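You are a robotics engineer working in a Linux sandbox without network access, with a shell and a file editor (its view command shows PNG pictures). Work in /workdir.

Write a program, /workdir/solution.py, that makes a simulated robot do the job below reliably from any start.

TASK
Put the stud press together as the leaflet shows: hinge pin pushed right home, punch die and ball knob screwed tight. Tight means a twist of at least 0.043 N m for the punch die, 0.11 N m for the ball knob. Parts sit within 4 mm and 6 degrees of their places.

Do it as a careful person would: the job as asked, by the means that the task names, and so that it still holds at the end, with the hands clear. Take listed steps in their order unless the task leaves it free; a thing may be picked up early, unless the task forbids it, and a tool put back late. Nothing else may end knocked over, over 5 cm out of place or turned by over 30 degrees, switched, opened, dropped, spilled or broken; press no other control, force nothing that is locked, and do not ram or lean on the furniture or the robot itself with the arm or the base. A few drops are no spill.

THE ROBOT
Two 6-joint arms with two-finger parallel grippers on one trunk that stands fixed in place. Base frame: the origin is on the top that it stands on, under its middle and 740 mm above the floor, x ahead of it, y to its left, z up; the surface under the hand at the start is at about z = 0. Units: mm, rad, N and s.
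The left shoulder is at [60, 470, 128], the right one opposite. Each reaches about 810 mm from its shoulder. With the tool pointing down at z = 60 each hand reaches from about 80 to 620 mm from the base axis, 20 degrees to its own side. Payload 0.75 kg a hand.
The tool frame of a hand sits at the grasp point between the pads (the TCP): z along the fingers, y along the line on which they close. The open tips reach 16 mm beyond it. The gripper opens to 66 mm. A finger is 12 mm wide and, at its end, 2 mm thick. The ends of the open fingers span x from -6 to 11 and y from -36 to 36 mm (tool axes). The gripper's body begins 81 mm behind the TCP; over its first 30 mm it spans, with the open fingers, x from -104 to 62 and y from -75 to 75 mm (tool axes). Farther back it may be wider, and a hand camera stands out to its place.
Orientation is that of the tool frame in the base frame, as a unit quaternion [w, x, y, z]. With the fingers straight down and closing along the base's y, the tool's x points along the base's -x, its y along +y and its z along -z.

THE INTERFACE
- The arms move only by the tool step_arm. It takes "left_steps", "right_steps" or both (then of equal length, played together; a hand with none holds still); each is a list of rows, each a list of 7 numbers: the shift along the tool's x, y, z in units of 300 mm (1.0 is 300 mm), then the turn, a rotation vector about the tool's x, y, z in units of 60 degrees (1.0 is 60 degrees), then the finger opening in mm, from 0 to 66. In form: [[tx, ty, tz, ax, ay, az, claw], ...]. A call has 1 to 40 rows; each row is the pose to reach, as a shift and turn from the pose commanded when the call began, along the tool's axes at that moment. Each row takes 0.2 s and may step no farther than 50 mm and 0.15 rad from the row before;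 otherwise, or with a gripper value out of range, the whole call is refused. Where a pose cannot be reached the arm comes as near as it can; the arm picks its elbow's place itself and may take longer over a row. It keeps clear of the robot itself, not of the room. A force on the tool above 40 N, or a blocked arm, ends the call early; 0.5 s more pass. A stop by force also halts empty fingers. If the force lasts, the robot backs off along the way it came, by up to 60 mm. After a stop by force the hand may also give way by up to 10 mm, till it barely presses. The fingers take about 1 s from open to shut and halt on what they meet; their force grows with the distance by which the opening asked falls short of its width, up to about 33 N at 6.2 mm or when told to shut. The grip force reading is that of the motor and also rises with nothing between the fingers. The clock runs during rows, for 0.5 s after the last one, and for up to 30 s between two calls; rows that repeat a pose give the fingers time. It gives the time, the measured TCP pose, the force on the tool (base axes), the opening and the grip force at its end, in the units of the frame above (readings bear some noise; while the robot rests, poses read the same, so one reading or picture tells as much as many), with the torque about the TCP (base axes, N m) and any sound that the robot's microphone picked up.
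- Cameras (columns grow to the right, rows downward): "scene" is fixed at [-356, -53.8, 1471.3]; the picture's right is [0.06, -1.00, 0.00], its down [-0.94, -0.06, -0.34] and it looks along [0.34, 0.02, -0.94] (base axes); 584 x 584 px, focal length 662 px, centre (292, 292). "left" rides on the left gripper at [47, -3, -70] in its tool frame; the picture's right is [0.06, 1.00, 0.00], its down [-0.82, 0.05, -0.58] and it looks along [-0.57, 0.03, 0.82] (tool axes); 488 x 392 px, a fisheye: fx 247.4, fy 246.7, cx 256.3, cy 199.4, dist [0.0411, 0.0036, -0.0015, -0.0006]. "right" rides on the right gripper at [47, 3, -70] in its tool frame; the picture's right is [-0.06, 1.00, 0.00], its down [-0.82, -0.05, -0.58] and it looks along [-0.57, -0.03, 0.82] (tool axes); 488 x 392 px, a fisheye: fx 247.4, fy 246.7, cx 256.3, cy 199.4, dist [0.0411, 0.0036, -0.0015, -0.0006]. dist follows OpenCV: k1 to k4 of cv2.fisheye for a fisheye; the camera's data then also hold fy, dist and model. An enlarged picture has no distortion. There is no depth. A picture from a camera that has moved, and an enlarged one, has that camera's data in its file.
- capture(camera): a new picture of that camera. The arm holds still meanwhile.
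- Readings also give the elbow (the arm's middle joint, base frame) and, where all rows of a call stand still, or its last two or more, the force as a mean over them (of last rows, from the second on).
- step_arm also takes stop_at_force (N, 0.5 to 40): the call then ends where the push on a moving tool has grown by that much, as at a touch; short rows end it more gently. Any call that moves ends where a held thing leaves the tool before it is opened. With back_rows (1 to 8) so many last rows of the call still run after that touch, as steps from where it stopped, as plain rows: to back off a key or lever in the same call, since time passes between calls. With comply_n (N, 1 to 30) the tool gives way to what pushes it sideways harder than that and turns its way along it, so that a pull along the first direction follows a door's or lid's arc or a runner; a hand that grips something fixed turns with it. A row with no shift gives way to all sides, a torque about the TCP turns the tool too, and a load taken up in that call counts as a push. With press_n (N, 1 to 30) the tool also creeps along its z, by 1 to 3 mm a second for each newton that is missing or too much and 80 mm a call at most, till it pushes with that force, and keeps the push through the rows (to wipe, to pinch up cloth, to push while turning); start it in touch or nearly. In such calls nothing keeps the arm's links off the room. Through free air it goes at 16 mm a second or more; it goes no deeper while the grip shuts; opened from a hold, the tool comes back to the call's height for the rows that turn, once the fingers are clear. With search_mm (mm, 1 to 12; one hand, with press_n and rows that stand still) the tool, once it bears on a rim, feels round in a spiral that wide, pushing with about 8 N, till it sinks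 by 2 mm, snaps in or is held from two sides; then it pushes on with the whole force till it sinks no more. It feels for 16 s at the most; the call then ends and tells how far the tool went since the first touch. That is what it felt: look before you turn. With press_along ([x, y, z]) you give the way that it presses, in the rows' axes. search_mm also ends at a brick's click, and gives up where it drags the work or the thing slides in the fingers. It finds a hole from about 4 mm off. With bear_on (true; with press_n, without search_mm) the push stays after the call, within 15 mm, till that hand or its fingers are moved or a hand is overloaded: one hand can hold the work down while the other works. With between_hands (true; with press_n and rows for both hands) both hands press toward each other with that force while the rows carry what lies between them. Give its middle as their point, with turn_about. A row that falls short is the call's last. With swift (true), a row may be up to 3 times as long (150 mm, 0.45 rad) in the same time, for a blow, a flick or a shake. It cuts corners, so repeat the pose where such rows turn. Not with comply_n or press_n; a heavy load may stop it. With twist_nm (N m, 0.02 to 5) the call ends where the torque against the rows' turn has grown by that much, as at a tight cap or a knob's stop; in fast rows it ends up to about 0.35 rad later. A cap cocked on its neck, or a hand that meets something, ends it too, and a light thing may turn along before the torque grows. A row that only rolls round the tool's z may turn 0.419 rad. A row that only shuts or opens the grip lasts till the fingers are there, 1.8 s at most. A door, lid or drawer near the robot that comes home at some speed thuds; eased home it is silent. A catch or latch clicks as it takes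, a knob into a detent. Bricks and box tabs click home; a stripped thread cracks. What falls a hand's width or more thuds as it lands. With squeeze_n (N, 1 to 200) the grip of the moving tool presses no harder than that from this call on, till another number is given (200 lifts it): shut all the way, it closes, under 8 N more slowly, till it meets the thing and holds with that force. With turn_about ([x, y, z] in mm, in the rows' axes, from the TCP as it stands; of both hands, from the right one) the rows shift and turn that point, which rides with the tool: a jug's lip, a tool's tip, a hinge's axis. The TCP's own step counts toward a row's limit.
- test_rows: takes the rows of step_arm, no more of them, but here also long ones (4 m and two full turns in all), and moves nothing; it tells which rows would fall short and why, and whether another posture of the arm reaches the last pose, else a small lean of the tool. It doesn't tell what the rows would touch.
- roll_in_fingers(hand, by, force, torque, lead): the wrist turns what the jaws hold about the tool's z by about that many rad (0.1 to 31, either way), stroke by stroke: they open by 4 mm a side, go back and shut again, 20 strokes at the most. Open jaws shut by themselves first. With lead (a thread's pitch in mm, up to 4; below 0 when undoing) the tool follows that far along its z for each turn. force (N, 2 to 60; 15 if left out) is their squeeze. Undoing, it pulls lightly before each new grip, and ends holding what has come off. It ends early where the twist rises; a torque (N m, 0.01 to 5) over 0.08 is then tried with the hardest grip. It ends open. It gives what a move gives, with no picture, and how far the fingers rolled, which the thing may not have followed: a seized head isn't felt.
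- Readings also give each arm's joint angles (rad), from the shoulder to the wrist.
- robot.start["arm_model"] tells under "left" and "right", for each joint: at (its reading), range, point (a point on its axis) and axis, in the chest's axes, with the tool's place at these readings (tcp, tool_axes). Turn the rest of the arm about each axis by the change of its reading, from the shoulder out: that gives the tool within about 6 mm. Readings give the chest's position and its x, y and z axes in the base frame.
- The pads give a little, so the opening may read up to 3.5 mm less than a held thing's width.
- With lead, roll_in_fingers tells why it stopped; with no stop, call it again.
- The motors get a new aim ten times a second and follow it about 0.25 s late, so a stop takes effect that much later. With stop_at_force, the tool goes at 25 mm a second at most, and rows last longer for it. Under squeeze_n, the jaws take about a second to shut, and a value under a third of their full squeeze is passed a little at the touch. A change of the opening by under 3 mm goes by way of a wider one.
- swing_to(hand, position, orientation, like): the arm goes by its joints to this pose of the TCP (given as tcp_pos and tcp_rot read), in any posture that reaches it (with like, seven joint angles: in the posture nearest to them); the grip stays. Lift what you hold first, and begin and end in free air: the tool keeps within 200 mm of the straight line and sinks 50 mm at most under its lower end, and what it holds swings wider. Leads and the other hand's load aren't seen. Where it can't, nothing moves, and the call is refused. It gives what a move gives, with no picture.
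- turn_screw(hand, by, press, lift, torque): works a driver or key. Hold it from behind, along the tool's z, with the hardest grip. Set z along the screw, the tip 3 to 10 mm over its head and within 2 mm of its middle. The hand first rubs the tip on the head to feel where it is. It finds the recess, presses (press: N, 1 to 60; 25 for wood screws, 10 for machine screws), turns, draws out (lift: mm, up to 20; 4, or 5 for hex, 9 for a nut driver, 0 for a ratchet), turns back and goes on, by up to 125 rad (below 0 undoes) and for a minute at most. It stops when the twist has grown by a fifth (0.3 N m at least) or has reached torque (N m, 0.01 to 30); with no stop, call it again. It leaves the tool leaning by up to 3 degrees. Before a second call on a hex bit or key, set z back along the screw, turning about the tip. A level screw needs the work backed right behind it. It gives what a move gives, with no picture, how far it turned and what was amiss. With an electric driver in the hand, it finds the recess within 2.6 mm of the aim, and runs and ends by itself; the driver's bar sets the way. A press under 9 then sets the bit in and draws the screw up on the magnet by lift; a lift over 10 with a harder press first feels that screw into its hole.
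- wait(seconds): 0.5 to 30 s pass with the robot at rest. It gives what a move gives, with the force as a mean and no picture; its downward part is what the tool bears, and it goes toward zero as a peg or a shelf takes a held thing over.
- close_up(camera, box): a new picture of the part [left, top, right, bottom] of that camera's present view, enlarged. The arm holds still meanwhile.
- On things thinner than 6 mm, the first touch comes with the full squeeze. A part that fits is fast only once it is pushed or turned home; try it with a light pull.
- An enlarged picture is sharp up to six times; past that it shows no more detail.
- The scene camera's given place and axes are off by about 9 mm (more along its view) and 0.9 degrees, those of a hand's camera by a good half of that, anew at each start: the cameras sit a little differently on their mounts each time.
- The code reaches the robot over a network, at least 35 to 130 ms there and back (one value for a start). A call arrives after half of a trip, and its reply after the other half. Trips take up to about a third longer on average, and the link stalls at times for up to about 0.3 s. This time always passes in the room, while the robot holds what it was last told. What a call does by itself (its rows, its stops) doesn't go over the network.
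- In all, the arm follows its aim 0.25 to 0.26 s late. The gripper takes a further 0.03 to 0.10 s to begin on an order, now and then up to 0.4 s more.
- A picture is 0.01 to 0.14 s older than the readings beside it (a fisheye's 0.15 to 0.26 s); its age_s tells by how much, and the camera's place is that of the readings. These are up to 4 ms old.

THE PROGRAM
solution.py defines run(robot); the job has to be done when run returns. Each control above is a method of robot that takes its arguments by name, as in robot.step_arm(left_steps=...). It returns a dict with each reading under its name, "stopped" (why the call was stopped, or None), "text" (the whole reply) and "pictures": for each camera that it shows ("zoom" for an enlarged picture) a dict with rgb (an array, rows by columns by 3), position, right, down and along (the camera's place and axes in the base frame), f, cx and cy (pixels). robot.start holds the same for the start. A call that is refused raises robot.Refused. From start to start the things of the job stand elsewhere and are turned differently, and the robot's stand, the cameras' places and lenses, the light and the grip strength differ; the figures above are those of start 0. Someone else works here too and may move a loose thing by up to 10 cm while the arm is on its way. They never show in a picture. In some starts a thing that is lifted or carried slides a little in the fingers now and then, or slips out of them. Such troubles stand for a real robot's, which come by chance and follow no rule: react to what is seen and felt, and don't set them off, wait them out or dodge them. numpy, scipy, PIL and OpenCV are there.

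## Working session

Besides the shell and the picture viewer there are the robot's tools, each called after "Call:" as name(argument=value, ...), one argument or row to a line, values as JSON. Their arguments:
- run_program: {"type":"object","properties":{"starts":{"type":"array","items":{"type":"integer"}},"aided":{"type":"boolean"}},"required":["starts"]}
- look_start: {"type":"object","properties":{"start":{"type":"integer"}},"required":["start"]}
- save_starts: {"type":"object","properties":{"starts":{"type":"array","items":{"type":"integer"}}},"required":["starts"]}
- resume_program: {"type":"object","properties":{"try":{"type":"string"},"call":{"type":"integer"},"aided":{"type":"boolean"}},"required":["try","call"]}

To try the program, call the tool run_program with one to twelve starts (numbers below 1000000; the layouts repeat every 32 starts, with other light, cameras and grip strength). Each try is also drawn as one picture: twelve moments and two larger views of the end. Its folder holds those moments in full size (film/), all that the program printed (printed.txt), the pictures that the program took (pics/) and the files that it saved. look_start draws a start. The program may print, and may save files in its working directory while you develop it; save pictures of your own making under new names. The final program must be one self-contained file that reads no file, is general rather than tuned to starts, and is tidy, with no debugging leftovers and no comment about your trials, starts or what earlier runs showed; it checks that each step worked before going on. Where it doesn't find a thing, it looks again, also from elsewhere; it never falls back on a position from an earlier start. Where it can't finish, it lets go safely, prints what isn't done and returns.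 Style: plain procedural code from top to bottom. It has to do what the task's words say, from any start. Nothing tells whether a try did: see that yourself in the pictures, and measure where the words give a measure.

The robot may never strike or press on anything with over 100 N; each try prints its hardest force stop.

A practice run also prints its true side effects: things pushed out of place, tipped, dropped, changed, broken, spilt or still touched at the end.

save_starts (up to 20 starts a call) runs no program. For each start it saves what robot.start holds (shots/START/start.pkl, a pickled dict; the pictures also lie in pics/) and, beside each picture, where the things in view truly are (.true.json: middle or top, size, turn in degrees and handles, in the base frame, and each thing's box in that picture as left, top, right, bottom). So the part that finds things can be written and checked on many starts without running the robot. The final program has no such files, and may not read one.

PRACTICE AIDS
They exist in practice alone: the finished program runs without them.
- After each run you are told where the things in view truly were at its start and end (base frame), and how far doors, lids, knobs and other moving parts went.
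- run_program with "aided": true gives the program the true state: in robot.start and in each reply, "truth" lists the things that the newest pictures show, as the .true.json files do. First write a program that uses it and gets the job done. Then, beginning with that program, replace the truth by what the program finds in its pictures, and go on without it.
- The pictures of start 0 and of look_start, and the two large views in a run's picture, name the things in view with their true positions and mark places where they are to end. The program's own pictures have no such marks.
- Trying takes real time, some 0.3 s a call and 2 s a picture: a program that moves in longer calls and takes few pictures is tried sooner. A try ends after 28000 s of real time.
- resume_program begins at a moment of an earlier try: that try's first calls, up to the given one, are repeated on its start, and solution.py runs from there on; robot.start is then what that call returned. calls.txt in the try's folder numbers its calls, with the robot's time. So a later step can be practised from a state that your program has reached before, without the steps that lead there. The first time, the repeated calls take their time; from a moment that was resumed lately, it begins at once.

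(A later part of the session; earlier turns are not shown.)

```bash
cd /workdir && cat src/f_motion.py src/j_frame.py
```

```text
# ---------------------------------------------------------------- moving

class Setback(Exception):
    """A step did not work out."""


link = SimpleNamespace(robot=None, dice=np.random.default_rng(0))


def take_readings(reply):
    for hand, arm in arms.items():
        arm.q = motor_angles(hand, reply)
        arm.goal = getattr(arm, "goal", arm.q)
        arm.gap, arm.squeeze = reply[hand + "_finger_gap"], reply[hand + "_finger_force"]
        arm.force, arm.torque = np.array(reply[hand + "_contact_force"]), np.array(reply[hand + "_torque"])
    return reply


def send(hand, rows, **options):
    """Moves one arm, and makes sure that both hands still have what they held."""
    reply, mover = take_readings(link.robot.step_arm(**{hand + "_steps": rows}, **options)), arms[hand]
    if reply["stopped"]:
        mover.goal, mover.play = mover.q, np.zeros(6)
    for side, arm in arms.items():
        told = side == hand and "left the tool" in (reply["stopped"] or "")
        if arm.held and (told or arm.gap < arm.width - 5):
            name, arm.held = arm.held, None
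            mover.goal = mover.goal if reply["stopped"] else mover.q
            mislaid[name] = tool_pose(side) @ arm.grip
            raise Setback(f"the {name} slipped out of the {side} hand")
    return reply


def give(hand, q):
    """How far each joint sags under the arm's weight, and half the width of the band in which friction holds it."""
    elbow, wrist, T = arm_points(hand, q)
    fore, tool = unit(wrist - elbow), T[:3, 2]
    wrist_loads = -np.cross([fore, unit(np.cross(fore, tool)), tool], 6.4 * tool - 1.6 * T[:3, 0])[:, 2]
    elbow, wrist, tip = (np.array([elbow, wrist, T[:3, 3]]) - SHOULDER[hand]) @ heading(q[0]) / 1000
    upper, lower = 0.7 * elbow + 1.2 * wrist + 0.5 * tip, 1.2 * wrist + 0.5 * tip - 1.7 * elbow
    sag = np.array([0, 24 * upper, 20 * lower, *wrist_loads])
    band = np.array([5.0, 3.0 + 10 * abs(upper), 4.8 + 6 * abs(lower), 3.0, 2.6, 5.0])
    return sag / 1000, band * arms[hand].drag / 1000


def motor_aim(hand, q, play):
    """What the motors must be told, to stand at q with their friction taken up by so much."""
    sag, band = give(hand, q)
    return q - sag + play * band


def rows_between(start, poses, opening):
    steps = inv(start) @ poses
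    return np.column_stack([steps[:, :3, 3] / 300, rotvec(steps) / (60 * DEG), [opening] * len(steps)]).tolist()


def drive(hand, path, opening=None, rest=0, lean=False, **options):
    """Leads the motors through the postures of `path`, one a row, making up for each joint's sag and friction.

    The path counts from where the arm stands; with `lean`, from where it was last sent,
    so that a push on something stays on.
    """
    arm = arms[hand]
    arm.opening = float(np.clip(arm.opening if opening is None else opening, 0, 66))
    if not lean:
        arm.play = np.clip(arm.play + 0.6 * (arm.goal - arm.q) / give(hand, arm.q)[1], -1, 1)
        arm.goal = arm.q
    aims, play, path = [motor_aim(hand, arm.goal, arm.play)], arm.play, list(path) or [arm.goal if lean else arm.q]
    for q in path + path[-1:] * rest:
        play, arm.goal = np.clip(play + (q - arm.goal) / 5e-4, -1, 1), q
        aim = motor_aim(hand, q, play)
        step = offset(ideal_pose(hand, aims[-1]), ideal_pose(hand, aim))
        aims += list(np.linspace(aims[-1], aim, int(max(norm(step[:3]) / 46, norm(step[3:]) / 0.138)) + 2)[1:])
    arm.play, arm.swing, poses = play, play - arm.play, ideal_pose(hand, np.array(aims))
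    for first in range(0, len(poses) - 1, 40):
        reply = send(hand, rows_between(poses[first], poses[first + 1:first + 41], arm.opening), **options)
        if reply["stopped"]:
            break
    return reply


def relax(hand):
    """Takes the strain off the arm without moving it: each motor aims at the middle of its friction."""
    arm = arms[hand]
    poses = ideal_pose(hand, np.linspace(motor_aim(hand, arm.goal, arm.play), motor_aim(hand, arm.q, 0), 3))
    arm.goal, arm.play = arm.q, np.zeros(6)
    send(hand, rows_between(poses[0], poses[1:], arm.opening))


def pushing(hand, T, force, point):
    """The posture to aim at, so that the soft arm has its tool at T and pushes with this force (N) at this point."""
    q = exact_joints(hand, T)
    rates = carry(point - T[:3, 3]) @ chain_pose(hand, q, arms[hand].errors)[1][:, JOINT_LINKS]
    return q + force @ rates[:3] / 1000 / STIFFNESS


def load_of(hand):
    return (arms[hand].held, arms[hand].grip) if arms[hand].held else None


def paced(hand, corners, solids):
    """Rows along straight lines in joint space that start and end gently and pass the solids slowly."""
    fine = np.vstack([corners[:1]] + [np.linspace(a, b, 41)[1:] for a, b in zip(corners, corners[1:])])
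    poses = ideal_pose(hand, fine)
    steps = offset(poses[:-1], poses[1:])
    cost = np.max([norm(steps[:, :3]) / 38, norm(steps[:, 3:]) / 0.115, np.abs(np.diff(fine, axis=0)).max(1) / 0.17], 0)
    cost *= 1 + 2 * ramp(clearance(hand, fine[1:], solids, load=load_of(hand)), 30, 12)
    done = np.append(0, np.cumsum(cost + 1e-9))
    count = int(done[-1] + 2.2)
    speed = np.minimum(np.minimum(np.arange(count) + 1, count - np.arange(count)) / 2.5, 1)
    marks = np.cumsum(speed) / speed.sum() * done[-1]
    return np.stack([np.interp(marks, done, column) for column in fine.T], 1)


def side_step(hand, q):
    """A random posture near q, mostly higher up or drawn back."""
    dice, T = link.dice, ideal_pose(hand, q)
    kind, size = dice.integers(5), dice.uniform(0.3, 1.5)
    if kind == 0:
        return ideal_joints(hand, moved(back(T, 50 * size), z=dice.uniform(0, 30)))
    if kind == 1:
        return ideal_joints(hand, moved(T, *size * dice.normal((0, 0, 60), 30)))
    if kind == 2:
        return q + size * dice.normal((0, -0.15, 0, 0, 0, 0), 0.04)
    if kind == 3:
        return q + size * dice.normal((0, -0.1, 0, 0, 0, 0), (0.12, 0.12, 0.15, 0.3, 0.3, 0.5))
    return q + (dice.uniform(JOINT_LOW, JOINT_HIGH) - q) * 0.3 * size


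def find_route(hand, start, end, solids):
    """Corners of a way through joint space that keeps clear of the solids, or None."""
    room = min(joint_room(hand, start), 0) - 0.03
    ends = clearance(hand, [start, end], solids, load=load_of(hand))
    scale, margin = np.array([600, 600, 500, 220, 220, 110]), 22

    def free(a, b):
        q = np.linspace(a, b, int(norm((b - a) * scale) / 16) + 2)
        need = [gap - 2 + 0.004 * margin * np.maximum(norm((q - tip) * scale) - 25, 0) for gap, tip in zip(ends, (start, end))]
        need = np.minimum(np.minimum(*need), margin)
        return np.all(joint_room(hand, q) > room) and all(
            np.all(clearance(hand, q[part], solids, load=load_of(hand)) > need[part])
            for part in (slice(None, None, -4), slice(None)))

    if free(start, end):
        return [start, end]
    trees = [[[start]], [[end]]]
    for count in range(900):
        margin = 22 - count / 75
        grown, facing = trees[count % 2], trees[1 - count % 2]
        base = grown[link.dice.integers(len(grown))]
        q = side_step(hand, base[-1])
        if free(base[-1], q):
            grown.append(base + [q])
            for branch in sorted(facing, key=lambda way: norm((way[-1] - q) * scale))[:2]:
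                if free(q, branch[-1]):
                    route = grown[-1] + branch[::-1]
                    route = route[::-1] if count % 2 else route
                    for i in range(len(route) - 2, 0, -1):
                        if free(route[i - 1], route[i + 1]):
                            del route[i]
                    return route
    return None


def go_to_best(hand, poses, cost, skip=(), opening=None, rest=0):
    """Travels through free air to the cheapest pose that there is a way to, and tells which it was."""
    solids = surroundings(hand, skip)
    arms[hand].opening = arms[hand].opening if opening is None else opening
    for i in np.argsort(cost)[:5]:
        route = np.isfinite(cost[i]) and find_route(hand, arms[hand].q, exact_joints(hand, poses[i]), solids)
        if route:
            reply = drive(hand, paced(hand, np.array(route), solids), rest=rest)
            if reply["stopped"]:
                raise Setback(f"the {hand} arm was stopped on its way: {reply['stopped']}")
            return i
    raise Setback(f"the {hand} arm has no free way")


def travel(hand, target, **options):
    go_to_best(hand, [target], [0], **options)


def line(hand, start, end, step, pivot=np.eye(4)):
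    """Postures in which a point of the tool goes straight from one pose to another."""
    a, b = start @ pivot, end @ pivot
    d = offset(a, b)
    count = int(max(norm(d[:3]) / step, norm(d[3:]) / min(0.1, step / 150))) + 1
    return [exact_joints(hand, between(a, b, (k + 1) / count) @ inv(pivot)) for k in range(count)]


def slide(hand, target, step=10.0, lean=False, pivot=np.eye(4), **options):
    """Goes straight to a pose, by so many mm a row."""
    start = tool_pose(hand, arms[hand].goal if lean else None)
    return drive(hand, line(hand, start, target, step, pivot), lean=lean, **options)


def settle(hand, target, within=0.8, tries=6, weights=(1, 1, 1), pivot=np.eye(4)):
    """Corrects the arm until a point of the tool rests at the target, leaving alone the joints that are right.

    From how far a joint falls short where it turns back, its friction is learnt.
    """
    arm = arms[hand]
    aim = exact_joints(hand, target)
    for left in range(tries, -1, -1):
        reached, rates = chain_pose(hand, arm.q, arm.errors)
        miss = offset(reached @ pivot, target @ pivot)
        there = norm(miss[:3] * weights) < within and norm(miss[3:]) < 0.012 * max(within, 1)
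        if there or not left:
            return there
        if norm(miss[:3]) > 6 or norm(miss[3:]) > 0.025 * max(within, 1):
            slide(hand, target, 4, pivot=pivot)
            continue
        rates = carry(reached[:3, :3] @ pivot[:3, 3]) @ rates[:, JOINT_LINKS] * np.append(weights, [60] * 3)[:, None]
        moving = np.abs(aim - arm.q) * norm(rates.T) > np.array([2.0, 2.0, 1.6, 0, 0, 0]) * within
        step = np.zeros(6)
        step[moving] = np.linalg.lstsq(rates[:, moving], rates @ (aim - arm.q), rcond=0.05)[0]
        step[np.abs(step) * norm(rates.T) < 0.3 * within] = 0
        drive(hand, np.linspace(arm.q, arm.q + np.clip(step, -0.06, 0.06), 3)[1:])
        short = np.clip((arm.goal - arm.q) / give(hand, arm.q)[1], -1, 1)
        arm.drag = np.clip(arm.drag * (1 + 0.12 * arm.swing * short), 0.5, 1.4)


def set_fingers(hand, opening, lean=False, **options):
    return drive(hand, [], opening, rest=2, lean=lean, **options)


def roll(hand, angle, step=0.4, **options):
    """Turns the wrist alone, by so many rad a row."""
    arm, count = arms[hand], min(int(abs(angle) / step) + 1, 40)
    rows = [[0, 0, 0, 0, 0, angle * (k + 1) / count / (60 * DEG), arm.opening] for k in range(count)]
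    reply = send(hand, rows, **options)
    if not reply["stopped"]:
        arm.goal, arm.play[5] = arm.goal + angle * np.eye(6)[5], 0
    return reply


def moved(T, x=0.0, y=0.0, z=0.0):
    """T shifted along the base's axes."""
    return shift(x, y, z) @ T


def back(T, distance):
    """T drawn back along its own z."""
    return T @ shift(0, 0, -distance)


def posture_cost(hand, q):
    """Grows toward the ends of the joints' ranges, a straight wrist and a stretched arm."""
    room = joint_room(hand, q)
    cost = 12 * ramp(room, 0.35, 0) ** 2 + 6 * ramp(q[..., 4], 0.7, 0.2) + 4 * ramp(q[..., 2], 1.2, 0.5)
    return np.where(room > 0, cost + 0.4 * np.abs(q[..., 3]) + 0.2 * np.abs(q[..., 5]), np.inf)


def rate_poses(hand, poses, solids, opening=None, load=None, want=15.0, need=2.0):
    """The cost of each row of poses that the arm has to pass in turn; infinite where it cannot."""
    q = rough_joints(hand, poses)
    cost = posture_cost(hand, q).max(1)
    cost[np.abs(np.diff(q, axis=1)).max((1, 2), initial=0) > 1.5] = np.inf
    cost[back(poses, HAND_LENGTH)[..., 2, 3].min(1) < 70] = np.inf
    gap = np.full(len(q), 30.0)
    for k in range(q.shape[1]):
        i = np.flatnonzero(np.isfinite(cost) & (gap > need))
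        if len(i):
            gap[i] = np.minimum(gap[i], clearance(hand, q[i, k], solids, opening, load))
    return np.where(gap > need, cost + 20 * ramp(gap, want, need) ** 2, np.inf)


def circle(hand, tool, axis, radius):
    """Leads the tool once round a small circle about the axis, and back to its middle."""
    spokes = (aimed(axis, (0.3, 0.5, 0.7)) @ SPINS[::3])[:, :3, 0]
    path = [exact_joints(hand, moved(tool, *radius * spoke)) for spoke in [*spokes, spokes[0], np.zeros(3)]]
    drive(hand, path, lean=True)


def park(hand):
    side = np.sign(SHOULDER[hand][1])
    spot_ = aimed(-EZ, -heading(-0.5 * side), (270, 360 * side, 300))
    if norm((spot_ - tool_pose(hand))[:3, 3]) > 25:
        travel(hand, spot_)


def park_both():
    for hand in HANDS:
        park(hand)


def nearer_hand(point):
    return min(HANDS, key=lambda hand: norm(SHOULDER[hand] - point))


# ---------------------------------------------------------------- setting the frame to rights

# The frame is too heavy to lift. It is slid to where both hands reach all of it, and turned about its pivot.
WORK_YAW, WORK_SPOT = -50 * DEG, np.array([180.0, 15.0, 0.0])
PIVOT = shift(-48, 0, 0)
SPANNER_PLAY = 51 * DEG
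LOOSE = ("ram", "punch", "pin", "knob")

# Points, in the frame's axes, that need 31 mm of room while the knob is screwed on and the pin is pushed home.
HAND_WAYS = np.vstack([apply(PLACES["knob"] @ SPINS, (84, 0, 128)), HINGE + (0, 280, 45)])


def footprint(yaws):
    """Points on the rim of the frame's foot, from its pivot, at each of the yaws."""
    rim = FRAME_OUTLINE["edges"][:, :3]
    return apply(turn(EZ, yaws) @ inv(PIVOT), rim[rim[:, 2] < 5][::3] * (1, 1, 0) + 6 * EZ).reshape(-1, 3)


def stand_cost(spot_, yaw):
    """How badly it suits the work if the frame's pivot stands on that spot, at that yaw."""
    stand = standing(*spot_, yaw) @ inv(PIVOT)
    room = distance_to(placed(MODELS["leaflet"]["solids"], world["leaflet"]), apply(stand, HAND_WAYS), 60).min()
    cost = 8 * (norm(spot_ - WORK_SPOT) / 40) ** 2 + 6 * (wrap(yaw - WORK_YAW) / (6 * DEG)) ** 2
    return cost + 70 * ramp(room, 48, 14) ** 2 + 60 * ramp(norm((stand[:3, 3] - SHOULDER["right"])[:2]), 485, 525) ** 2


def plan_frame():
    """Where the frame's pivot should go, by what angle to turn it there, and the loose parts in the way."""
    here, yaw = (world["frame"] @ PIVOT)[:3, 3], azimuth(world["frame"][:3, 0])
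    loose = [name for name in LOOSE if name in world]
    fixed = obstacles(["frame", "table", *loose])
    short, plans = wrap(WORK_YAW - yaw), []
    ways = [0] * int(abs(short) < 8 * DEG) + [short, short - 4 * DEG, short - 2 * np.pi * np.sign(short)]
    for angle in [angle for angle in ways if not 0 < abs(angle) < 3 * DEG]:
        swept = footprint(yaw + np.linspace(0, angle, int(abs(angle) / 0.15) + 2))
        for spot_ in [here, *(spot_ for spot_ in WORK_SPOT + grid(50, 10) if norm(spot_ - here) > 12)]:
            way = [footprint(yaw) + here + (spot_ - here) * share for share in (0.3, 0.6)]
            points = np.vstack([swept + spot_] + way)
            cost = stand_cost(spot_, yaw + angle) + 60 * ramp(distance_to(fixed, swept + spot_, 25).min(), 22, -8) ** 2
            cost += 1.5 * abs(angle) + 7 * (angle != 0) + 0.05 * norm(spot_ - here) + 9 * (spot_ is not here)
            blocking = [name for name in loose
                        if distance_to(placed(MODELS[name]["solids"], world[name]), points, 20).min() < 16]
            plans.append((cost + 12 * len(blocking) * (angle != 0 or spot_ is not here), spot_, angle, blocking, points))
    return min(plans, key=lambda plan_: plan_[0])[1:]


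def refind_frame(hand, guess):
    """Finds the frame again near the guess, after it has moved."""
    guesses = guess @ PIVOT @ turn(EZ, np.arange(-32, 33, 8) * DEG) @ inv(PIVOT)
    for _ in range(3):
        world["frame"] = guess
        go_to_best(hand, *viewpoints(hand, apply(guess, (-40, 0, 100)), (260, 320), (25, 55)), rest=2)
        del world["frame"]
        if search_frame(snap(hand), guesses, 40):
            return
    find_frame(hand)


def turn_frame(angle):
    """Turns the frame on the spot, with the open fingers as a spanner across its arm."""
    pivot = world["frame"] @ PIVOT
    hand = nearer_hand(pivot[:3, 3])
    roll = angle + np.sign(angle) * SPANNER_PLAY
    tools = pivot @ shift(0, 0, 147) @ turn(EZ, np.array([0, np.pi])) @ turn(EX, np.pi)
    ends = rough_joints(hand, tools)[:, 5, None] - [0, roll]
    tool = tools[go_to_best(hand, back(tools, 45), np.abs(ends).max(1), opening=66)]
    settle(hand, back(tool, 45), 2, 3)
    slide(hand, tool, 10)
    for part in np.linspace(0, roll, int(abs(roll) / 0.9) + 2)[1:]:
        sunk = tool[2, 3] + tool_pose(hand, arms[hand].goal)[2, 3] - tool_pose(hand)[2, 3]
        slide(hand, moved(tool, z=max(sunk - tool[2, 3], -10)) @ turn(EZ, -part), 15, lean=True)
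    slide(hand, tool_pose(hand) @ turn(EZ, np.sign(angle) * (SPANNER_PLAY - 0.05)), 15)
    guess = standing(*tool_pose(hand)[:2, 3], 0, azimuth(pivot[:3, 0]) + angle) @ inv(PIVOT)
    slide(hand, back(tool_pose(hand), 45), 10)
    refind_frame(hand, guess)
    park(hand)


def drag_frame(way):
    """Slides the frame by its anvil, low enough not to tip it."""
    tools = (world["frame"] @ SPINS[:, None] @ back(across(27, [-45, -55]), 9)).reshape(-1, 4, 4)
    costs = {}
    for hand in HANDS:
        costs[hand] = rate_poses(hand, approach(tools), surroundings(hand), 56, want=8, need=0.5)
        costs[hand] += rate_poses(hand, approach(moved(tools, *way)), surroundings(hand, ["frame"]), 56, need=3)
        costs[hand] += 0.2 * np.abs(tools[:, :3, 1] @ way)
    hand = min(HANDS, key=lambda side: costs[side].min())
    tool = tools[go_to_best(hand, back(tools, 45), costs[hand], opening=56)]
    arms[hand].wide, arms[hand].way_out = 56, back(tool, 45)
    settle(hand, back(tool, 45), 2.5, 2)
    reach_in(hand, tool)
    drive(hand, [], 0, rest=1, squeeze_n=200)
    start, force = tool_pose(hand), 10.0
    for _ in range(12):
        here = tool_pose(hand)
        left = way - (here - start)[:3, 3] * (1, 1, 0)
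        if norm(left) < 6 or force > 30 or arms[hand].gap < 30:
            break
        ahead = moved(start, *way - left + unit(left) * min(norm(left) - 3, 10))
        aim = pushing(hand, ahead, force * unit(left) + 4 * EZ, here[:3, 3])
        if drive(hand, np.linspace(arms[hand].goal, aim, 7)[1:], lean=True)["stopped"]:
            break
        force += 2.5 * (norm((tool_pose(hand) - here)[:3, 3]) < 5)
    gone = (tool_pose(hand) - start)[:3, 3] * (1, 1, 0)
    guess = moved(world["frame"] @ turn(EZ, 0.0075 * gone @ world["frame"][:3, 1]), *gone)
    let_go(hand)
    refind_frame(hand, guess)
    park(hand)


def can_take(name, frame):
    """Tells whether a loose part could be taken, if the frame stood so and the other parts were gone."""
    stand, world["frame"] = world["frame"], frame
    ways = [(hand, grasp) for grasp in PARTS[name].shifting for hand in HANDS]
    possible = any(rate_grasp(hand, name, world[name], grasp, LOOSE)[0] < 45 for hand, grasp in ways)
    world["frame"] = stand
    return possible


def set_frame():
    """Brings the frame to its working stand, after shifting the loose parts that it would hit or hem in."""
    passed = np.zeros((0, 3))
    for _ in range(10):
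        spot_, angle, blocking, swept = plan_frame()
        way = spot_ - (world["frame"] @ PIVOT)[:3, 3]
        if not way.any() and not angle:
            break
        stand = standing(*spot_, azimuth(world["frame"][:3, 0]) + angle) @ inv(PIVOT)
        blocking += [name for name in LOOSE if name in world and not can_take(name, stand) and can_take(name, world["frame"])]
        if blocking:
            locate(blocking[0])
            if not restage(blocking[0], swept):
                make_room(blocking[0], swept)
            park_both()
            continue
        passed = np.vstack([passed, swept])
        if way.any():
            drag_frame(way)
        else:
            turn_frame(np.clip(angle, -1.8, 1.8))
    for hand in HANDS[::-1]:
        study_frame(hand, 1)
        park(hand)
    for name in ("die tray", "lever tray"):
        if distance_to(placed(MODELS[name]["solids"], world[name]), passed, 20).min(initial=20) < 14:
            look_closely(name, world[name])
```

```bash
cd /workdir && cat src/l_steps.py | head -300
```

```text
# ---------------------------------------------------------------- putting the parts in

# Where a tip is tried, in turn, round the spot at which the hole seems to be: along the fingers, and across them.
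DITHER = [(0, 0), (0, 0), (1, 0), (-1, 0), (0, 0.7), (0, -0.7), (2, 0), (-2, 0), (1, 1), (-1, -1), (1, -1), (-1, 1)]
PIN_DITHER = [(0, 0), (2, 0), (-2, 0), (0, 0), (3.6, 0), (-3.6, 0), (1, 1), (-1, -1), (1, -1), (-1, 1),
              (2.6, 1), (-2.6, -1), (2.6, -1), (-2.6, 1), (0, 0)]

# At what height on the ram's axis a part is watched going in, and from how many degrees above.
WATCHES = {"cup": (ANVIL_TOP, (5, 35)), "spring": (HEAD_TOP, (35, 55)), "ram": (HEAD_TOP + 30, (28, 48)),
           "punch": (92, (5, 35))}

# The sides, in the frame's axes, from which the knob is watched onto its stud.
KNOB_SIDES = unit([(-0.2, 0.95, 0.25), (-0.5, 0.1, 0.85)])


def tool_for(hand, place, gap=0.0):
    """The tool pose that has the held round part at its place, drawn back along its axis by the gap."""
    T = aimed(place[:3, 2], held_pose(hand)[:3, 0], place[:3, 3])
    return T @ shift(0, 0, gap) @ inv(arms[hand].grip)


def gap_left(hand):
    """How far the held part still has to go."""
    return off_place(arms[hand].held, held_pose(hand))[1]


def bring(hand, gap, run_up=0):
    """Carries the held part to a gap before its place, spun so that the hand has room for the rest of the way.

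    The last `run_up` mm are level and slow. With the knob, the wrist arrives wound back, ready to screw.
    """
    arm = arms[hand]
    tools, cost = rate_place(hand, arm.held, arm.grip, arm.width, (gap, *PARTS[arm.held].gaps))
    tools = tools[:, 0]
    starts = moved(tools, *-run_up * unit(tools[:, :3, 2] * (1, 1, 0)).T)
    if arm.held == "knob":
        cost += 5 * np.abs(rough_joints(hand, tools)[:, 5] + 2.4)
    if run_up:
        cost += 0.5 * rate_poses(hand, starts[:, None], surroundings(hand), arm.width + 8, want=9, need=-2)
    best = go_to_best(hand, starts, cost)
    if run_up:
        settle(hand, starts[best], 1.2, 3)
        slide(hand, tools[best], 4)
    arm.way_out = tools[best]


def hover(hand, place, gap, within=0.5):
    """Holds the round part a gap before its place, right on the axis."""
    settle(hand, tool_for(hand, place, gap), within, 5, 1 - 0.7 * np.abs(place[:3, 2]), arms[hand].grip)


def way_ahead(hand):
    """The room that the arm takes on the rest of the held part's way."""
    name = arms[hand].held
    tools = [tool_for(hand, place_of(name), gap) for gap in np.arange(0, max(gap_left(hand), 1), 30)]
    return [solid for tool in tools for solid in arm_solids(hand, [name], rough_joints(hand, tool))]


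def post_watch(hand):
    """Puts the other hand's camera where it sees the held part go in, across this hand's line of sight."""
    name = arms[hand].held
    mouth, elevations = WATCHES[name]
    points = apply(world["frame"], mouth * EZ) + np.outer([2, 6, 12, 20], place_of(name)[:3, 2])
    own_view = dict(hand=hand, q=arms[hand].q)
    go_and_see(other(hand), points, (130, 190), elevations, [name], [own_view], 80, shun=way_ahead(hand))


def watch_knob(side):
    """Puts the left hand's camera where it sees the stud from this side."""
    points = apply(place_of("knob"), np.outer([-30, -12, -4, 4, 12], EZ))
    go_and_see("left", points, (140, 200), (5, 70), ["knob", "lever"], side=world["frame"][:3, :3] @ side)


def pictures_of(hand, sight):
    """Enlarged pictures of the ball `sight`, from the cameras that show best how the held part goes in."""
    if arms[hand].held != "knob":
        return [zoom(side, *sight) for side in ([hand] if arms[hand].held == "pin" else HANDS)]
    first = zoom("left", *sight)
    watch_knob(KNOB_SIDES[np.argmin(KNOB_SIDES @ ((camera_pose(first)[:3, 3] - sight[0]) @ world["frame"][:3, :3]))])
    return [first, zoom("left", *sight)]


def line_up(hand, gap, sight):
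    """Holds the round part a gap before its place, as the cameras see it. Returns the place to aim at.

    While the ram is above the spring, it is aimed at the spring's middle.
    """
    arm = arms[hand]
    for _ in range(3):
        views = pictures_of(hand, sight)
        anchors, place = gauge(hand, views), place_of(arm.held)
        if arm.held == "ram" and gap > 85:
            place[:2, 3] = follow_spring(views, anchors)
        if arm.held in WATCHES and clearance(other(hand), arms[other(hand)].q, way_ahead(hand))[0] < 6:
            post_watch(hand)
        miss = offset(held_pose(hand), tool_for(hand, place, gap) @ arm.grip)
        hover(hand, place, gap)
        if norm(np.cross(miss[:3], place[:3, 2])) < 2.5 and norm(miss[3:]) < 0.04:
            break
    return place


def follow_spring(views, anchors):
    """Where the spring's middle stands now."""
    doubt = np.diag([3, 3, 0.3, 0.003, 0.003, 0.01]) ** 2
    world["spring"], share = home_in("spring", views, [world["spring"]], grid(5, 0.8), doubt, *anchors)
    if share < 0.3 or off_place("spring", world["spring"])[0] > 7:
        forget("spring")
        raise Setback("the spring has left its place")
    return world["spring"][:2, 3]


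def gap_seen(hand, sight):
    """How far the held part still has to go, as the cameras see it, where the thing that it goes on may give way."""
    arm = arms[hand]
    grips = arm.grip, arm.sure_grip
    gauge(hand, pictures_of(hand, sight))
    gap = gap_left(hand)
    arm.grip, arm.sure_grip = grips
    return gap


def probe(hand, place, mouth, depths):
    """Pushes the held part's tip in by each of the depths in turn. Tells whether it followed."""
    for depth in depths:
        slide(hand, tool_for(hand, place, mouth - depth), 2)
        if gap_left(hand) > mouth - 2.2 - (depth - depths[0]):
            return False
    return True


def thread_in(hand, mouth, depths, sight):
    """Gets the held part's tip into the hole that it meets at the gap `mouth`, trying until it goes in."""
    name = arms[hand].held
    for x, y in PIN_DITHER if name == "pin" else DITHER:
        place = line_up(hand, mouth + 4, sight)
        if x or y:
            sideways = aimed(place[:3, 2], tool_pose(hand)[:3, 2])[:3, :2]
            place = moved(place, *sideways @ (x, y))
            hover(hand, place, mouth + 4)
        if probe(hand, place, mouth, depths) and (name != "knob" or gap_seen(hand, sight) < mouth - 1.8):
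            return
        slide(hand, moved(tool_pose(hand), *(mouth + 5 - gap_left(hand)) * place[:3, 2]), 2.5, lean=True)
    raise Setback(f"the {name} does not go in")


def feed(hand, gaps):
    """Moves the held part on along its axis, as far as it follows."""
    for gap in gaps:
        slide(hand, tool_for(hand, place_of(arms[hand].held), gap), 2.5)
        if gap_left(hand) > gap + 5:
            return


def confirm(name, short=2.5):
    """Looks whether a part that was let go sits at its place."""
    for _ in range(2):
        locate(name)
        if in_place(name, short):
            return
    raise Setback(f"the {name} does not sit right")


def free_roll(hand):
    """How far the wrist can roll on before its range ends or the hand would meet the leaflet."""
    arm = arms[hand]
    angles = np.linspace(min(1.0, 2.7 - arm.q[5]), 2.7 - arm.q[5], 40)
    gaps = clearance(hand, arm.q + np.outer(angles, np.eye(6)[5]), placed(MODELS["leaflet"]["solids"], world["leaflet"]))
    return angles[np.argmax(np.append(gaps[1:] < 4, True))]


def screw_home(hand, start, squeeze, twist, lead, plenty):
    """Turns what is between the fingers clockwise, stroke by stroke from the tool pose `start`, until it is tight.

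    It is tight when it has twice met the twist at once, or when it has been given more turn (`plenty`, in rad)
    than its thread can take and drags between the pads. The hand follows by `lead` mm a turn.
    """
    arm, firm, drags = arms[hand], 0, []
    holding, arm.held, arm.way_out = arm.held, None, back(start, 40)
    for _ in range(60):
        if not holding:
            roll(hand, rough_joints(hand, start)[5] - arm.q[5])
            settle(hand, start, 1.0, 3)
            set_fingers(hand, 0, lean=True, squeeze_n=squeeze)
        if arm.gap < arm.wide - 24:
            raise Setback("there is nothing to turn between the fingers")
        before, holding = arm.q[5], False
        met = "torque" in (roll(hand, free_roll(hand), 0.1, twist_nm=twist)["stopped"] or "")
        turned = arm.q[5] - before
        drags.append(abs(arm.torque @ tool_pose(hand)[:3, 2]))
        open_up(hand)
        firm, plenty = (firm + (turned < 0.9)) * met, plenty - turned
        if firm >= 2 or plenty < (0 if np.mean(drags[-3:]) > np.mean(drags[:3]) + 0.055 else -20):
            return
        start = back(start, -lead * turned / (2 * np.pi))
    raise Setback("the thread does not come tight")


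def fit_cup():
    hand, mouth = fetch("cup"), apply(world["frame"], ANVIL_TOP * EZ)
    bring(hand, 24)
    post_watch(hand)
    thread_in(hand, 15, [6], (mouth + 8 * EZ, 38))
    feed(hand, (4, -0.5))
    let_go(hand)
    confirm("cup")


def fit_spring():
    hand, mouth = fetch("spring"), place_of("spring")[:3, 3]
    bring(hand, 18)
    post_watch(hand)
    line_up(hand, 6, (mouth + 12 * EZ, 40))
    slide(hand, tool_for(hand, place_of("spring"), -1.5), 2.5)
    let_go(hand)
    confirm("spring")


def fit_ram():
    hand, seat = fetch("ram"), place_of("spring")[:3, 3]
    bring(hand, 108)
    post_watch(hand)
    thread_in(hand, 87.7, [4.5, 9], (seat + 44 * EZ, 50))
    slide(hand, moved(tool_pose(hand), z=68 - gap_left(hand)), 2)
    slide(hand, tool_for(hand, place_of("ram"), 64), 2)
    thread_in(hand, 57.7, [4.5, 9], (seat + 20 * EZ, 50))
    feed(hand, (40, 28, 15, 1))
    let_go(hand)
    note_frame(world["frame"])
    confirm("ram")


def ram_lift(hand):
    """How far the ram stands above its place, as the hand over it sees it."""
    T = place_of("ram")
    view = zoom(hand, apply(T, (0, 0, 80)), 45)
    doubt = np.diag([0.5, 0.5, 4, 0.004, 0.004, 0.03]) ** 2
    seen, _ = home_in("ram", [view], [T], np.outer(np.arange(-2, 13, 0.8), EZ), doubt, *anchored([view], "frame"))
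    return seen[2, 3] - T[2, 3]


def fit_punch():
    """One hand holds the punch die up into the ram; the other turns the ram down onto it."""
    place, engaged = place_of("punch"), in_place("punch", 6)
    if engaged:
        hand = PARTS["punch"].hand
        take(hand, "punch", *stage("punch"))
    else:
        hand = fetch("punch")
        bring(hand, 15, 32)
        post_watch(hand)
        line_up(hand, 13, (place[:3, 3] - 14 * EZ, 38))
    turner = other(hand)
    tools = world["ram"] @ SPINS @ back(across(92, 0), 6)
    leaning = turn(unit(np.cross(tools[0, :3, 3] - SHOULDER[turner], EZ)), 10 * DEG)
    leaning = pose(leaning[:3, :3] @ tools[:, :3, :3], tools[:, :3, 3])
    cost = rate_poses(turner, approach(leaning), surroundings(turner, ["ram"]), 40, want=8, need=0.5)
    best = np.argmin(cost + np.abs(rough_joints(turner, tools)[:, 5]))
    tool = last_look(turner, "ram", leaning[best], 40)[1] @ inv(world["ram"]) @ tools[best]
    if not engaged:
        slide(hand, tool_for(hand, place, 4), 2)
        hover(hand, place, 4)
        for radius in (1.2, 2, 2.8, 3.6, None):
            if radius is None or off_place("punch", held_pose(hand))[0] > 3.5:
                raise Setback("the punch does not go in")
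            if ram_lift(turner) < 2.5:
                break
            circle(hand, tool_for(hand, place, 4), EZ, radius)
    slide(hand, moved(tool_pose(hand), z=gap_left(hand) + 1), 2)
    arms[turner].wide, arms[turner].way_out = 40, tool_pose(turner)
    reach_in(turner, moved(tool, z=2))
    arms[hand].held, arms[hand].way_out = None, back(tool_pose(hand), 40)
    world["punch"] = place
    start = moved(tool, z=2) @ turn(EZ, -2.6 - arms[turner].q[5])
    screw_home(turner, start, 200, 0.12, 0, 30)
    withdraw(turner)
    let_go(hand)
    park(turner)
    refind_frame(hand, world["frame"])
    confirm("punch", 1.2)


def watch_lever(side, elevations):
    """A picture from the left hand, from this side, of the held lever's eye and of the hinge."""
    hinge = apply(world["frame"], HINGE)
    if side is not None:
        points = apply(world["frame"], HINGE + [[0, 0, 15], [0, 0, 25], [20, 0, 25], [-14, 0, 8]])
        go_and_see("left", points, (140, 200), elevations, ["lever"], side=world["frame"][:3, :3] @ side)
    return zoom("left", [hinge + 10 * EZ, apply(held_pose("right"), (85, 0, 0))], 30)


def slot_lever(hand, place):
    """Gets the held lever's eye down between the cheeks, dipping it by a turn of the wrist."""
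    arm = arms[hand]
    bring(hand, 50)
    slide(hand, moved(place, z=28) @ inv(arm.grip), 8)
    settle(hand, moved(place, z=27) @ inv(arm.grip), 1.5, 3, pivot=arm.grip)
    for count, aside in enumerate((0, 0, 0.4, 0, -0.4, 0.8, 0, -0.8, 1.2, 0, -1.2, 0.4)):
```

```bash
cd /workdir && cat src/l_steps.py | tail -n +301
```

```text
        sides = [(None, None)] if count % 3 else [(EY, (5, 35)), ((-0.8, 0, 0.6), (20, 60))]
        gauge(hand, [watch_lever(*side) for side in sides])
        above = moved(place @ shift(0, 0, aside), z=27) @ inv(arm.grip)
        settle(hand, above, 0.3, 6, 0.15 + 0.85 * np.abs(place[:3, 2]), arm.grip)
        tool = tool_pose(hand)
        dip = -12.5 / np.cross(tool[:3, 2], (held_pose(hand) - tool)[:3, 3])[2]
        roll(hand, dip, 0.03)
        if held_pose(hand)[2, 3] < place[2, 3] + 18.5 and abs(arm.torque @ tool[:3, 2]) < 0.3:
            slide(hand, moved(place, z=1) @ inv(arm.grip), 2, pivot=arm.grip)
            if gap_left(hand) < 6:
                return
            slide(hand, above, 3, lean=True, pivot=arm.grip)
        else:
            roll(hand, -dip, 0.05)
    raise Setback("the lever does not go between the cheeks")


def work_pin_in(hand):
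    """Pushes the held pin on, too lightly to tip the frame, and twists it to and fro so that it does not bind."""
    place, beat, goal = place_of("pin"), np.arange(1, 33), arms[hand].goal
    twists = place @ turn(EZ, 0.14 * np.sin(beat * np.pi / 4)) @ inv(place)
    aims = [pushing(hand, tool, -4 * place[:3, 2], tool[:3, 3]) for tool in twists @ tool_for(hand, place, gap_left(hand) - 2)]
    drive(hand, goal + (aims - goal) * np.minimum(beat / 4, 1)[:, None], lean=True)


def run_pin_through(holder, pinner, place):
    """Works the pin through the lever's eye and the far cheek. Where it stalls, the eye is led round in a circle."""
    for radius in (1.5, 1.5, 1.5, 2.5, 2.5, 3.5, 3.5, 4.5, 2.5, 2.5):
        gap = gap_left(pinner)
        if gap > 5:
            work_pin_in(pinner)
        if gap < 12:
            return
        if gap_left(pinner) > gap - 2:
            circle(holder, place @ inv(arms[holder].grip), place[:3, 2], radius)
    raise Setback("the pin does not go through the lever")


def fit_lever():
    """One hand holds the lever between the cheeks; the other runs the hinge pin through them."""
    locate("pin")
    pin_tool, pin_grasp = stage("pin")
    holder, pinner = fetch("lever"), PARTS["pin"].hand
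    place, hinge = place_of("lever") @ turn(EZ, 2 * DEG), apply(world["frame"], HINGE)
    slot_lever(holder, place)
    take(pinner, "pin", pin_tool, pin_grasp)
    lift(pinner)
    for side in (EY, None, None):
        gauge(holder, [watch_lever(side, (0, 25))])
        miss = norm((held_pose(holder) - place)[:3, 3] @ place[:3, :2])
        settle(holder, place @ inv(arms[holder].grip), 0.6, 5, pivot=arms[holder].grip)
        if miss < 1.5:
            break
    bring(pinner, 55)
    thread_in(pinner, 38.6, [9], (hinge + np.outer([-8, 78], place_of("pin")[:3, 2]), 20))
    run_pin_through(holder, pinner, place)
    let_go(pinner)
    let_go(holder)
    confirm("lever")


def fit_pin():
    """Pushes the hinge pin right home with the shut fingertips."""
    hand, place = PARTS["pin"].hand, place_of("pin")
    for push in (8, 10, 12):
        if not in_place("pin", 26):
            break
        tools = (place @ shift(0, 0, 56.2) @ SPINS[:, None] @ across(0, [0, 15, -15]) @ shift(0, 0, -16)).reshape(-1, 4, 4)
        ways = np.stack([moved(tools, *gap * place[:3, 2]) for gap in (35, 0)], 1)
        cost = rate_poses(hand, ways, surroundings(hand, ["pin"]), 0, want=10, need=0)
        arms[hand].way_out, tool = ways[go_to_best(hand, ways[:, 0], cost, opening=0)]
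        near = moved(tool, *(off_place("pin", world["pin"])[1] + 6) * place[:3, 2])
        slide(hand, near, 6)
        settle(hand, near, 1.0, 3)
        slide(hand, moved(tool, *-push * place[:3, 2]), 2)
        withdraw(hand)
        world["pin"] = place
        locate("pin")
        if in_place("pin", 1.0):
            return
    raise Setback("the pin is not home")


def show_hole(hand):
    """Shows the held knob to the other hand's camera and notes where its hole is. Tells how far that is off the tool's axis."""
    arm, watcher = arms[hand], other(hand)
    poses = aimed(unit((0.2, 1, 0.35)), -EZ, (300, -130, 340)) @ SPINS
    go_to_best(hand, poses, rate_poses(hand, poses[:, None], surroundings(hand), load=load_of(hand)))
    T = held_pose(hand)
    go_and_see(watcher, [T[:3, 3] + 16 * tool_pose(hand)[:3, 2]], (130, 170), (5, 40), ["knob"], side=tool_pose(hand)[:3, 2])
    view = zoom(watcher, T[:3, 3], 32)
    shifts = grid(10, 1, facing(camera_pose(view), T[:3, 3]))
    seen, _ = home_in("knob", [view], [T], shifts, np.diag([4, 4, 4, 0.002, 0.002, 0.002]) ** 2, slack=0.1)
    hole = find_hole(view, seen[:3, 3], tool_pose(hand)[:3, 1])
    hole = tool_pose(hand)[:3, 1] if hole is None else hole
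    arm.grip = arm.sure_grip = inv(tool_pose(hand)) @ aimed(-hole, T[:3, 0], T[:3, 3])
    return angle_between(hole, tool_pose(hand)[:3, 2])


def knob_stroke(hand, point):
    """The tool pose, at this point and along the stud, from which a long stroke starts with the fingers level."""
    tools = aimed(-place_of("knob")[:3, 2], np.array([EZ, -EZ]), point)
    wrist = rough_joints(hand, tools)[:, 5]
    return tools[np.argmin(np.where(wrist > -2.9, wrist, np.inf))]


def reach_for_knob(hand):
    """Puts the open fingers round the knob on its stud. Returns the tool pose."""
    park(other(hand))
    tool, _ = last_look(hand, "knob", knob_stroke(hand, apply(world["knob"], 3 * EZ)), 46)
    arms[hand].wide, arms[hand].way_out = 46, back(tool, 45)
    reach_in(hand, tool)
    return tool


def swing_straight(hand):
    """Swings the lever by its knob, about the hinge, into the frame's middle plane."""
    hinge = world["frame"] @ shift(*HINGE)
    swing = hinge @ turn(EZ, -azimuth((inv(hinge) @ place_of("knob"))[:3, 3])) @ inv(hinge)
    slide(hand, swing @ tool_pose(hand, arms[hand].goal), 1.5, lean=True, rest=1)
    note_frame(world["frame"])


def fit_knob():
    hand = PARTS["knob"].hand
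    if norm((world["knob"] - world["frame"] @ PLACES["knob"])[:3, 3]) < 25:
        start = reach_for_knob(hand)
    else:
        fetch("knob")
        if show_hole(hand) > 9 * DEG:
            raise Setback("the knob's hole points aside")
        bring(hand, 40)
        slide(hand, tool_for(hand, place_of("knob"), 21), 5)
        watch_knob(KNOB_SIDES[0])
        thread_in(hand, 11.3, [8], (apply(place_of("knob"), -2 * EZ), 45))
        swing_straight(hand)
        arms[hand].wide, world["knob"] = 46, place_of("knob")
        start = knob_stroke(hand, tool_for(hand, world["knob"], 6.5)[:3, 3])
    screw_home(hand, start, PARTS["knob"].squeeze, 0.14, 1.0, 56)
    withdraw(hand)
    confirm("knob", 3)


def lever_sway(hand):
    """Notes how the lever stands, and tells how far its knob is beside the frame's middle plane."""
    place = place_of("lever")
    park(other(hand))
    views, axes = two_views(hand, "lever", place, 25, (30, 80)), np.kron(np.eye(2), place[:3, :3])
    doubt = axes @ np.diag([0.5, 0.5, 0.5, 0.005, 0.03, 0.002]) ** 2 @ axes.T
    T, share = home_in("lever", views, place @ SWAYS, grid(4, 1.3, place, range(-3, 4)), doubt, *anchored(views, "frame", 0.01))
    if share < 0.4:
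        raise Setback("the lever cannot be made out")
    world["lever"] = T
    world["knob"] = place_of("knob")
    return abs((inv(world["frame"]) @ world["knob"])[1, 3])


def straighten_lever():
    """Sees to it that the lever is left in the middle of its play."""
    hand = PARTS["knob"].hand
    for limit in (2, 2.2, 2.5, 3):
        if lever_sway(hand) < limit:
            return
        reach_for_knob(hand)
        set_fingers(hand, 0, squeeze_n=PARTS["knob"].squeeze)
        swing_straight(hand)
        let_go(hand)
    raise Setback("the lever does not stand straight")


# ---------------------------------------------------------------- the job

STEPS = {"cup": fit_cup, "spring": fit_spring, "ram": fit_ram, "punch": fit_punch, "lever": fit_lever, "pin": fit_pin,
         "knob": fit_knob}
SIDES = {"left": (["die tray", "cup", "spring", "ram", "punch", "pin"], (150, 230, 0)),
         "right": (["lever tray", "lever", "knob"], (130, -210, 0))}


def look_round():
    """Finds the frame, learns the arms' errors from it, and finds all the other things."""
    if "leaflet" not in world:
        park("right")
        find_frame("left")
        for hand in HANDS:
            study_frame(hand, 6)
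            park(hand)
        find_leaflet()
    for hand, (names, centre) in SIDES.items():
        names = [name for name in names if name not in world and (name not in mislaid or "tray" in name)]
        if names:
            seek(hand, names, np.array(centre))


def assemble():
    """Does whatever is left of the job."""
    look_round()
    if not mounted:
        set_frame()
    for name, step in STEPS.items():
        if name not in mounted:
            locate(name)
            if name in ("punch", "pin", "knob") or not in_place(name):
                step()
            mounted.append(name)
            note_frame(world["frame"])
    straighten_lever()
    # Screwing the knob on works the pin loose.
    mounted.remove("pin")
    locate("pin")
    fit_pin()
    mounted.append("pin")


def run(robot):
    link.robot = robot
    take_readings(robot.start)
    for hand in HANDS:
        as_view(hand, robot.start["pictures"][hand])
    finish(robot)


def finish(robot):
    for attempt in range(16):
        try:
            if attempt:
                clear_hands()
                if "leaflet" in world:
                    refind_frame("left", world["frame"])
            assemble()
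            clear_hands()
            print("The stud press is put together.")
            return
        except (Setback, robot.Refused) as trouble:
            print("Setback:", trouble)
    try:
        clear_hands()
    except (Setback, robot.Refused) as trouble:
        print("Setback:", trouble)
    print("Not done:", ", ".join(name for name in STEPS if name not in mounted) or "the last checks")
```

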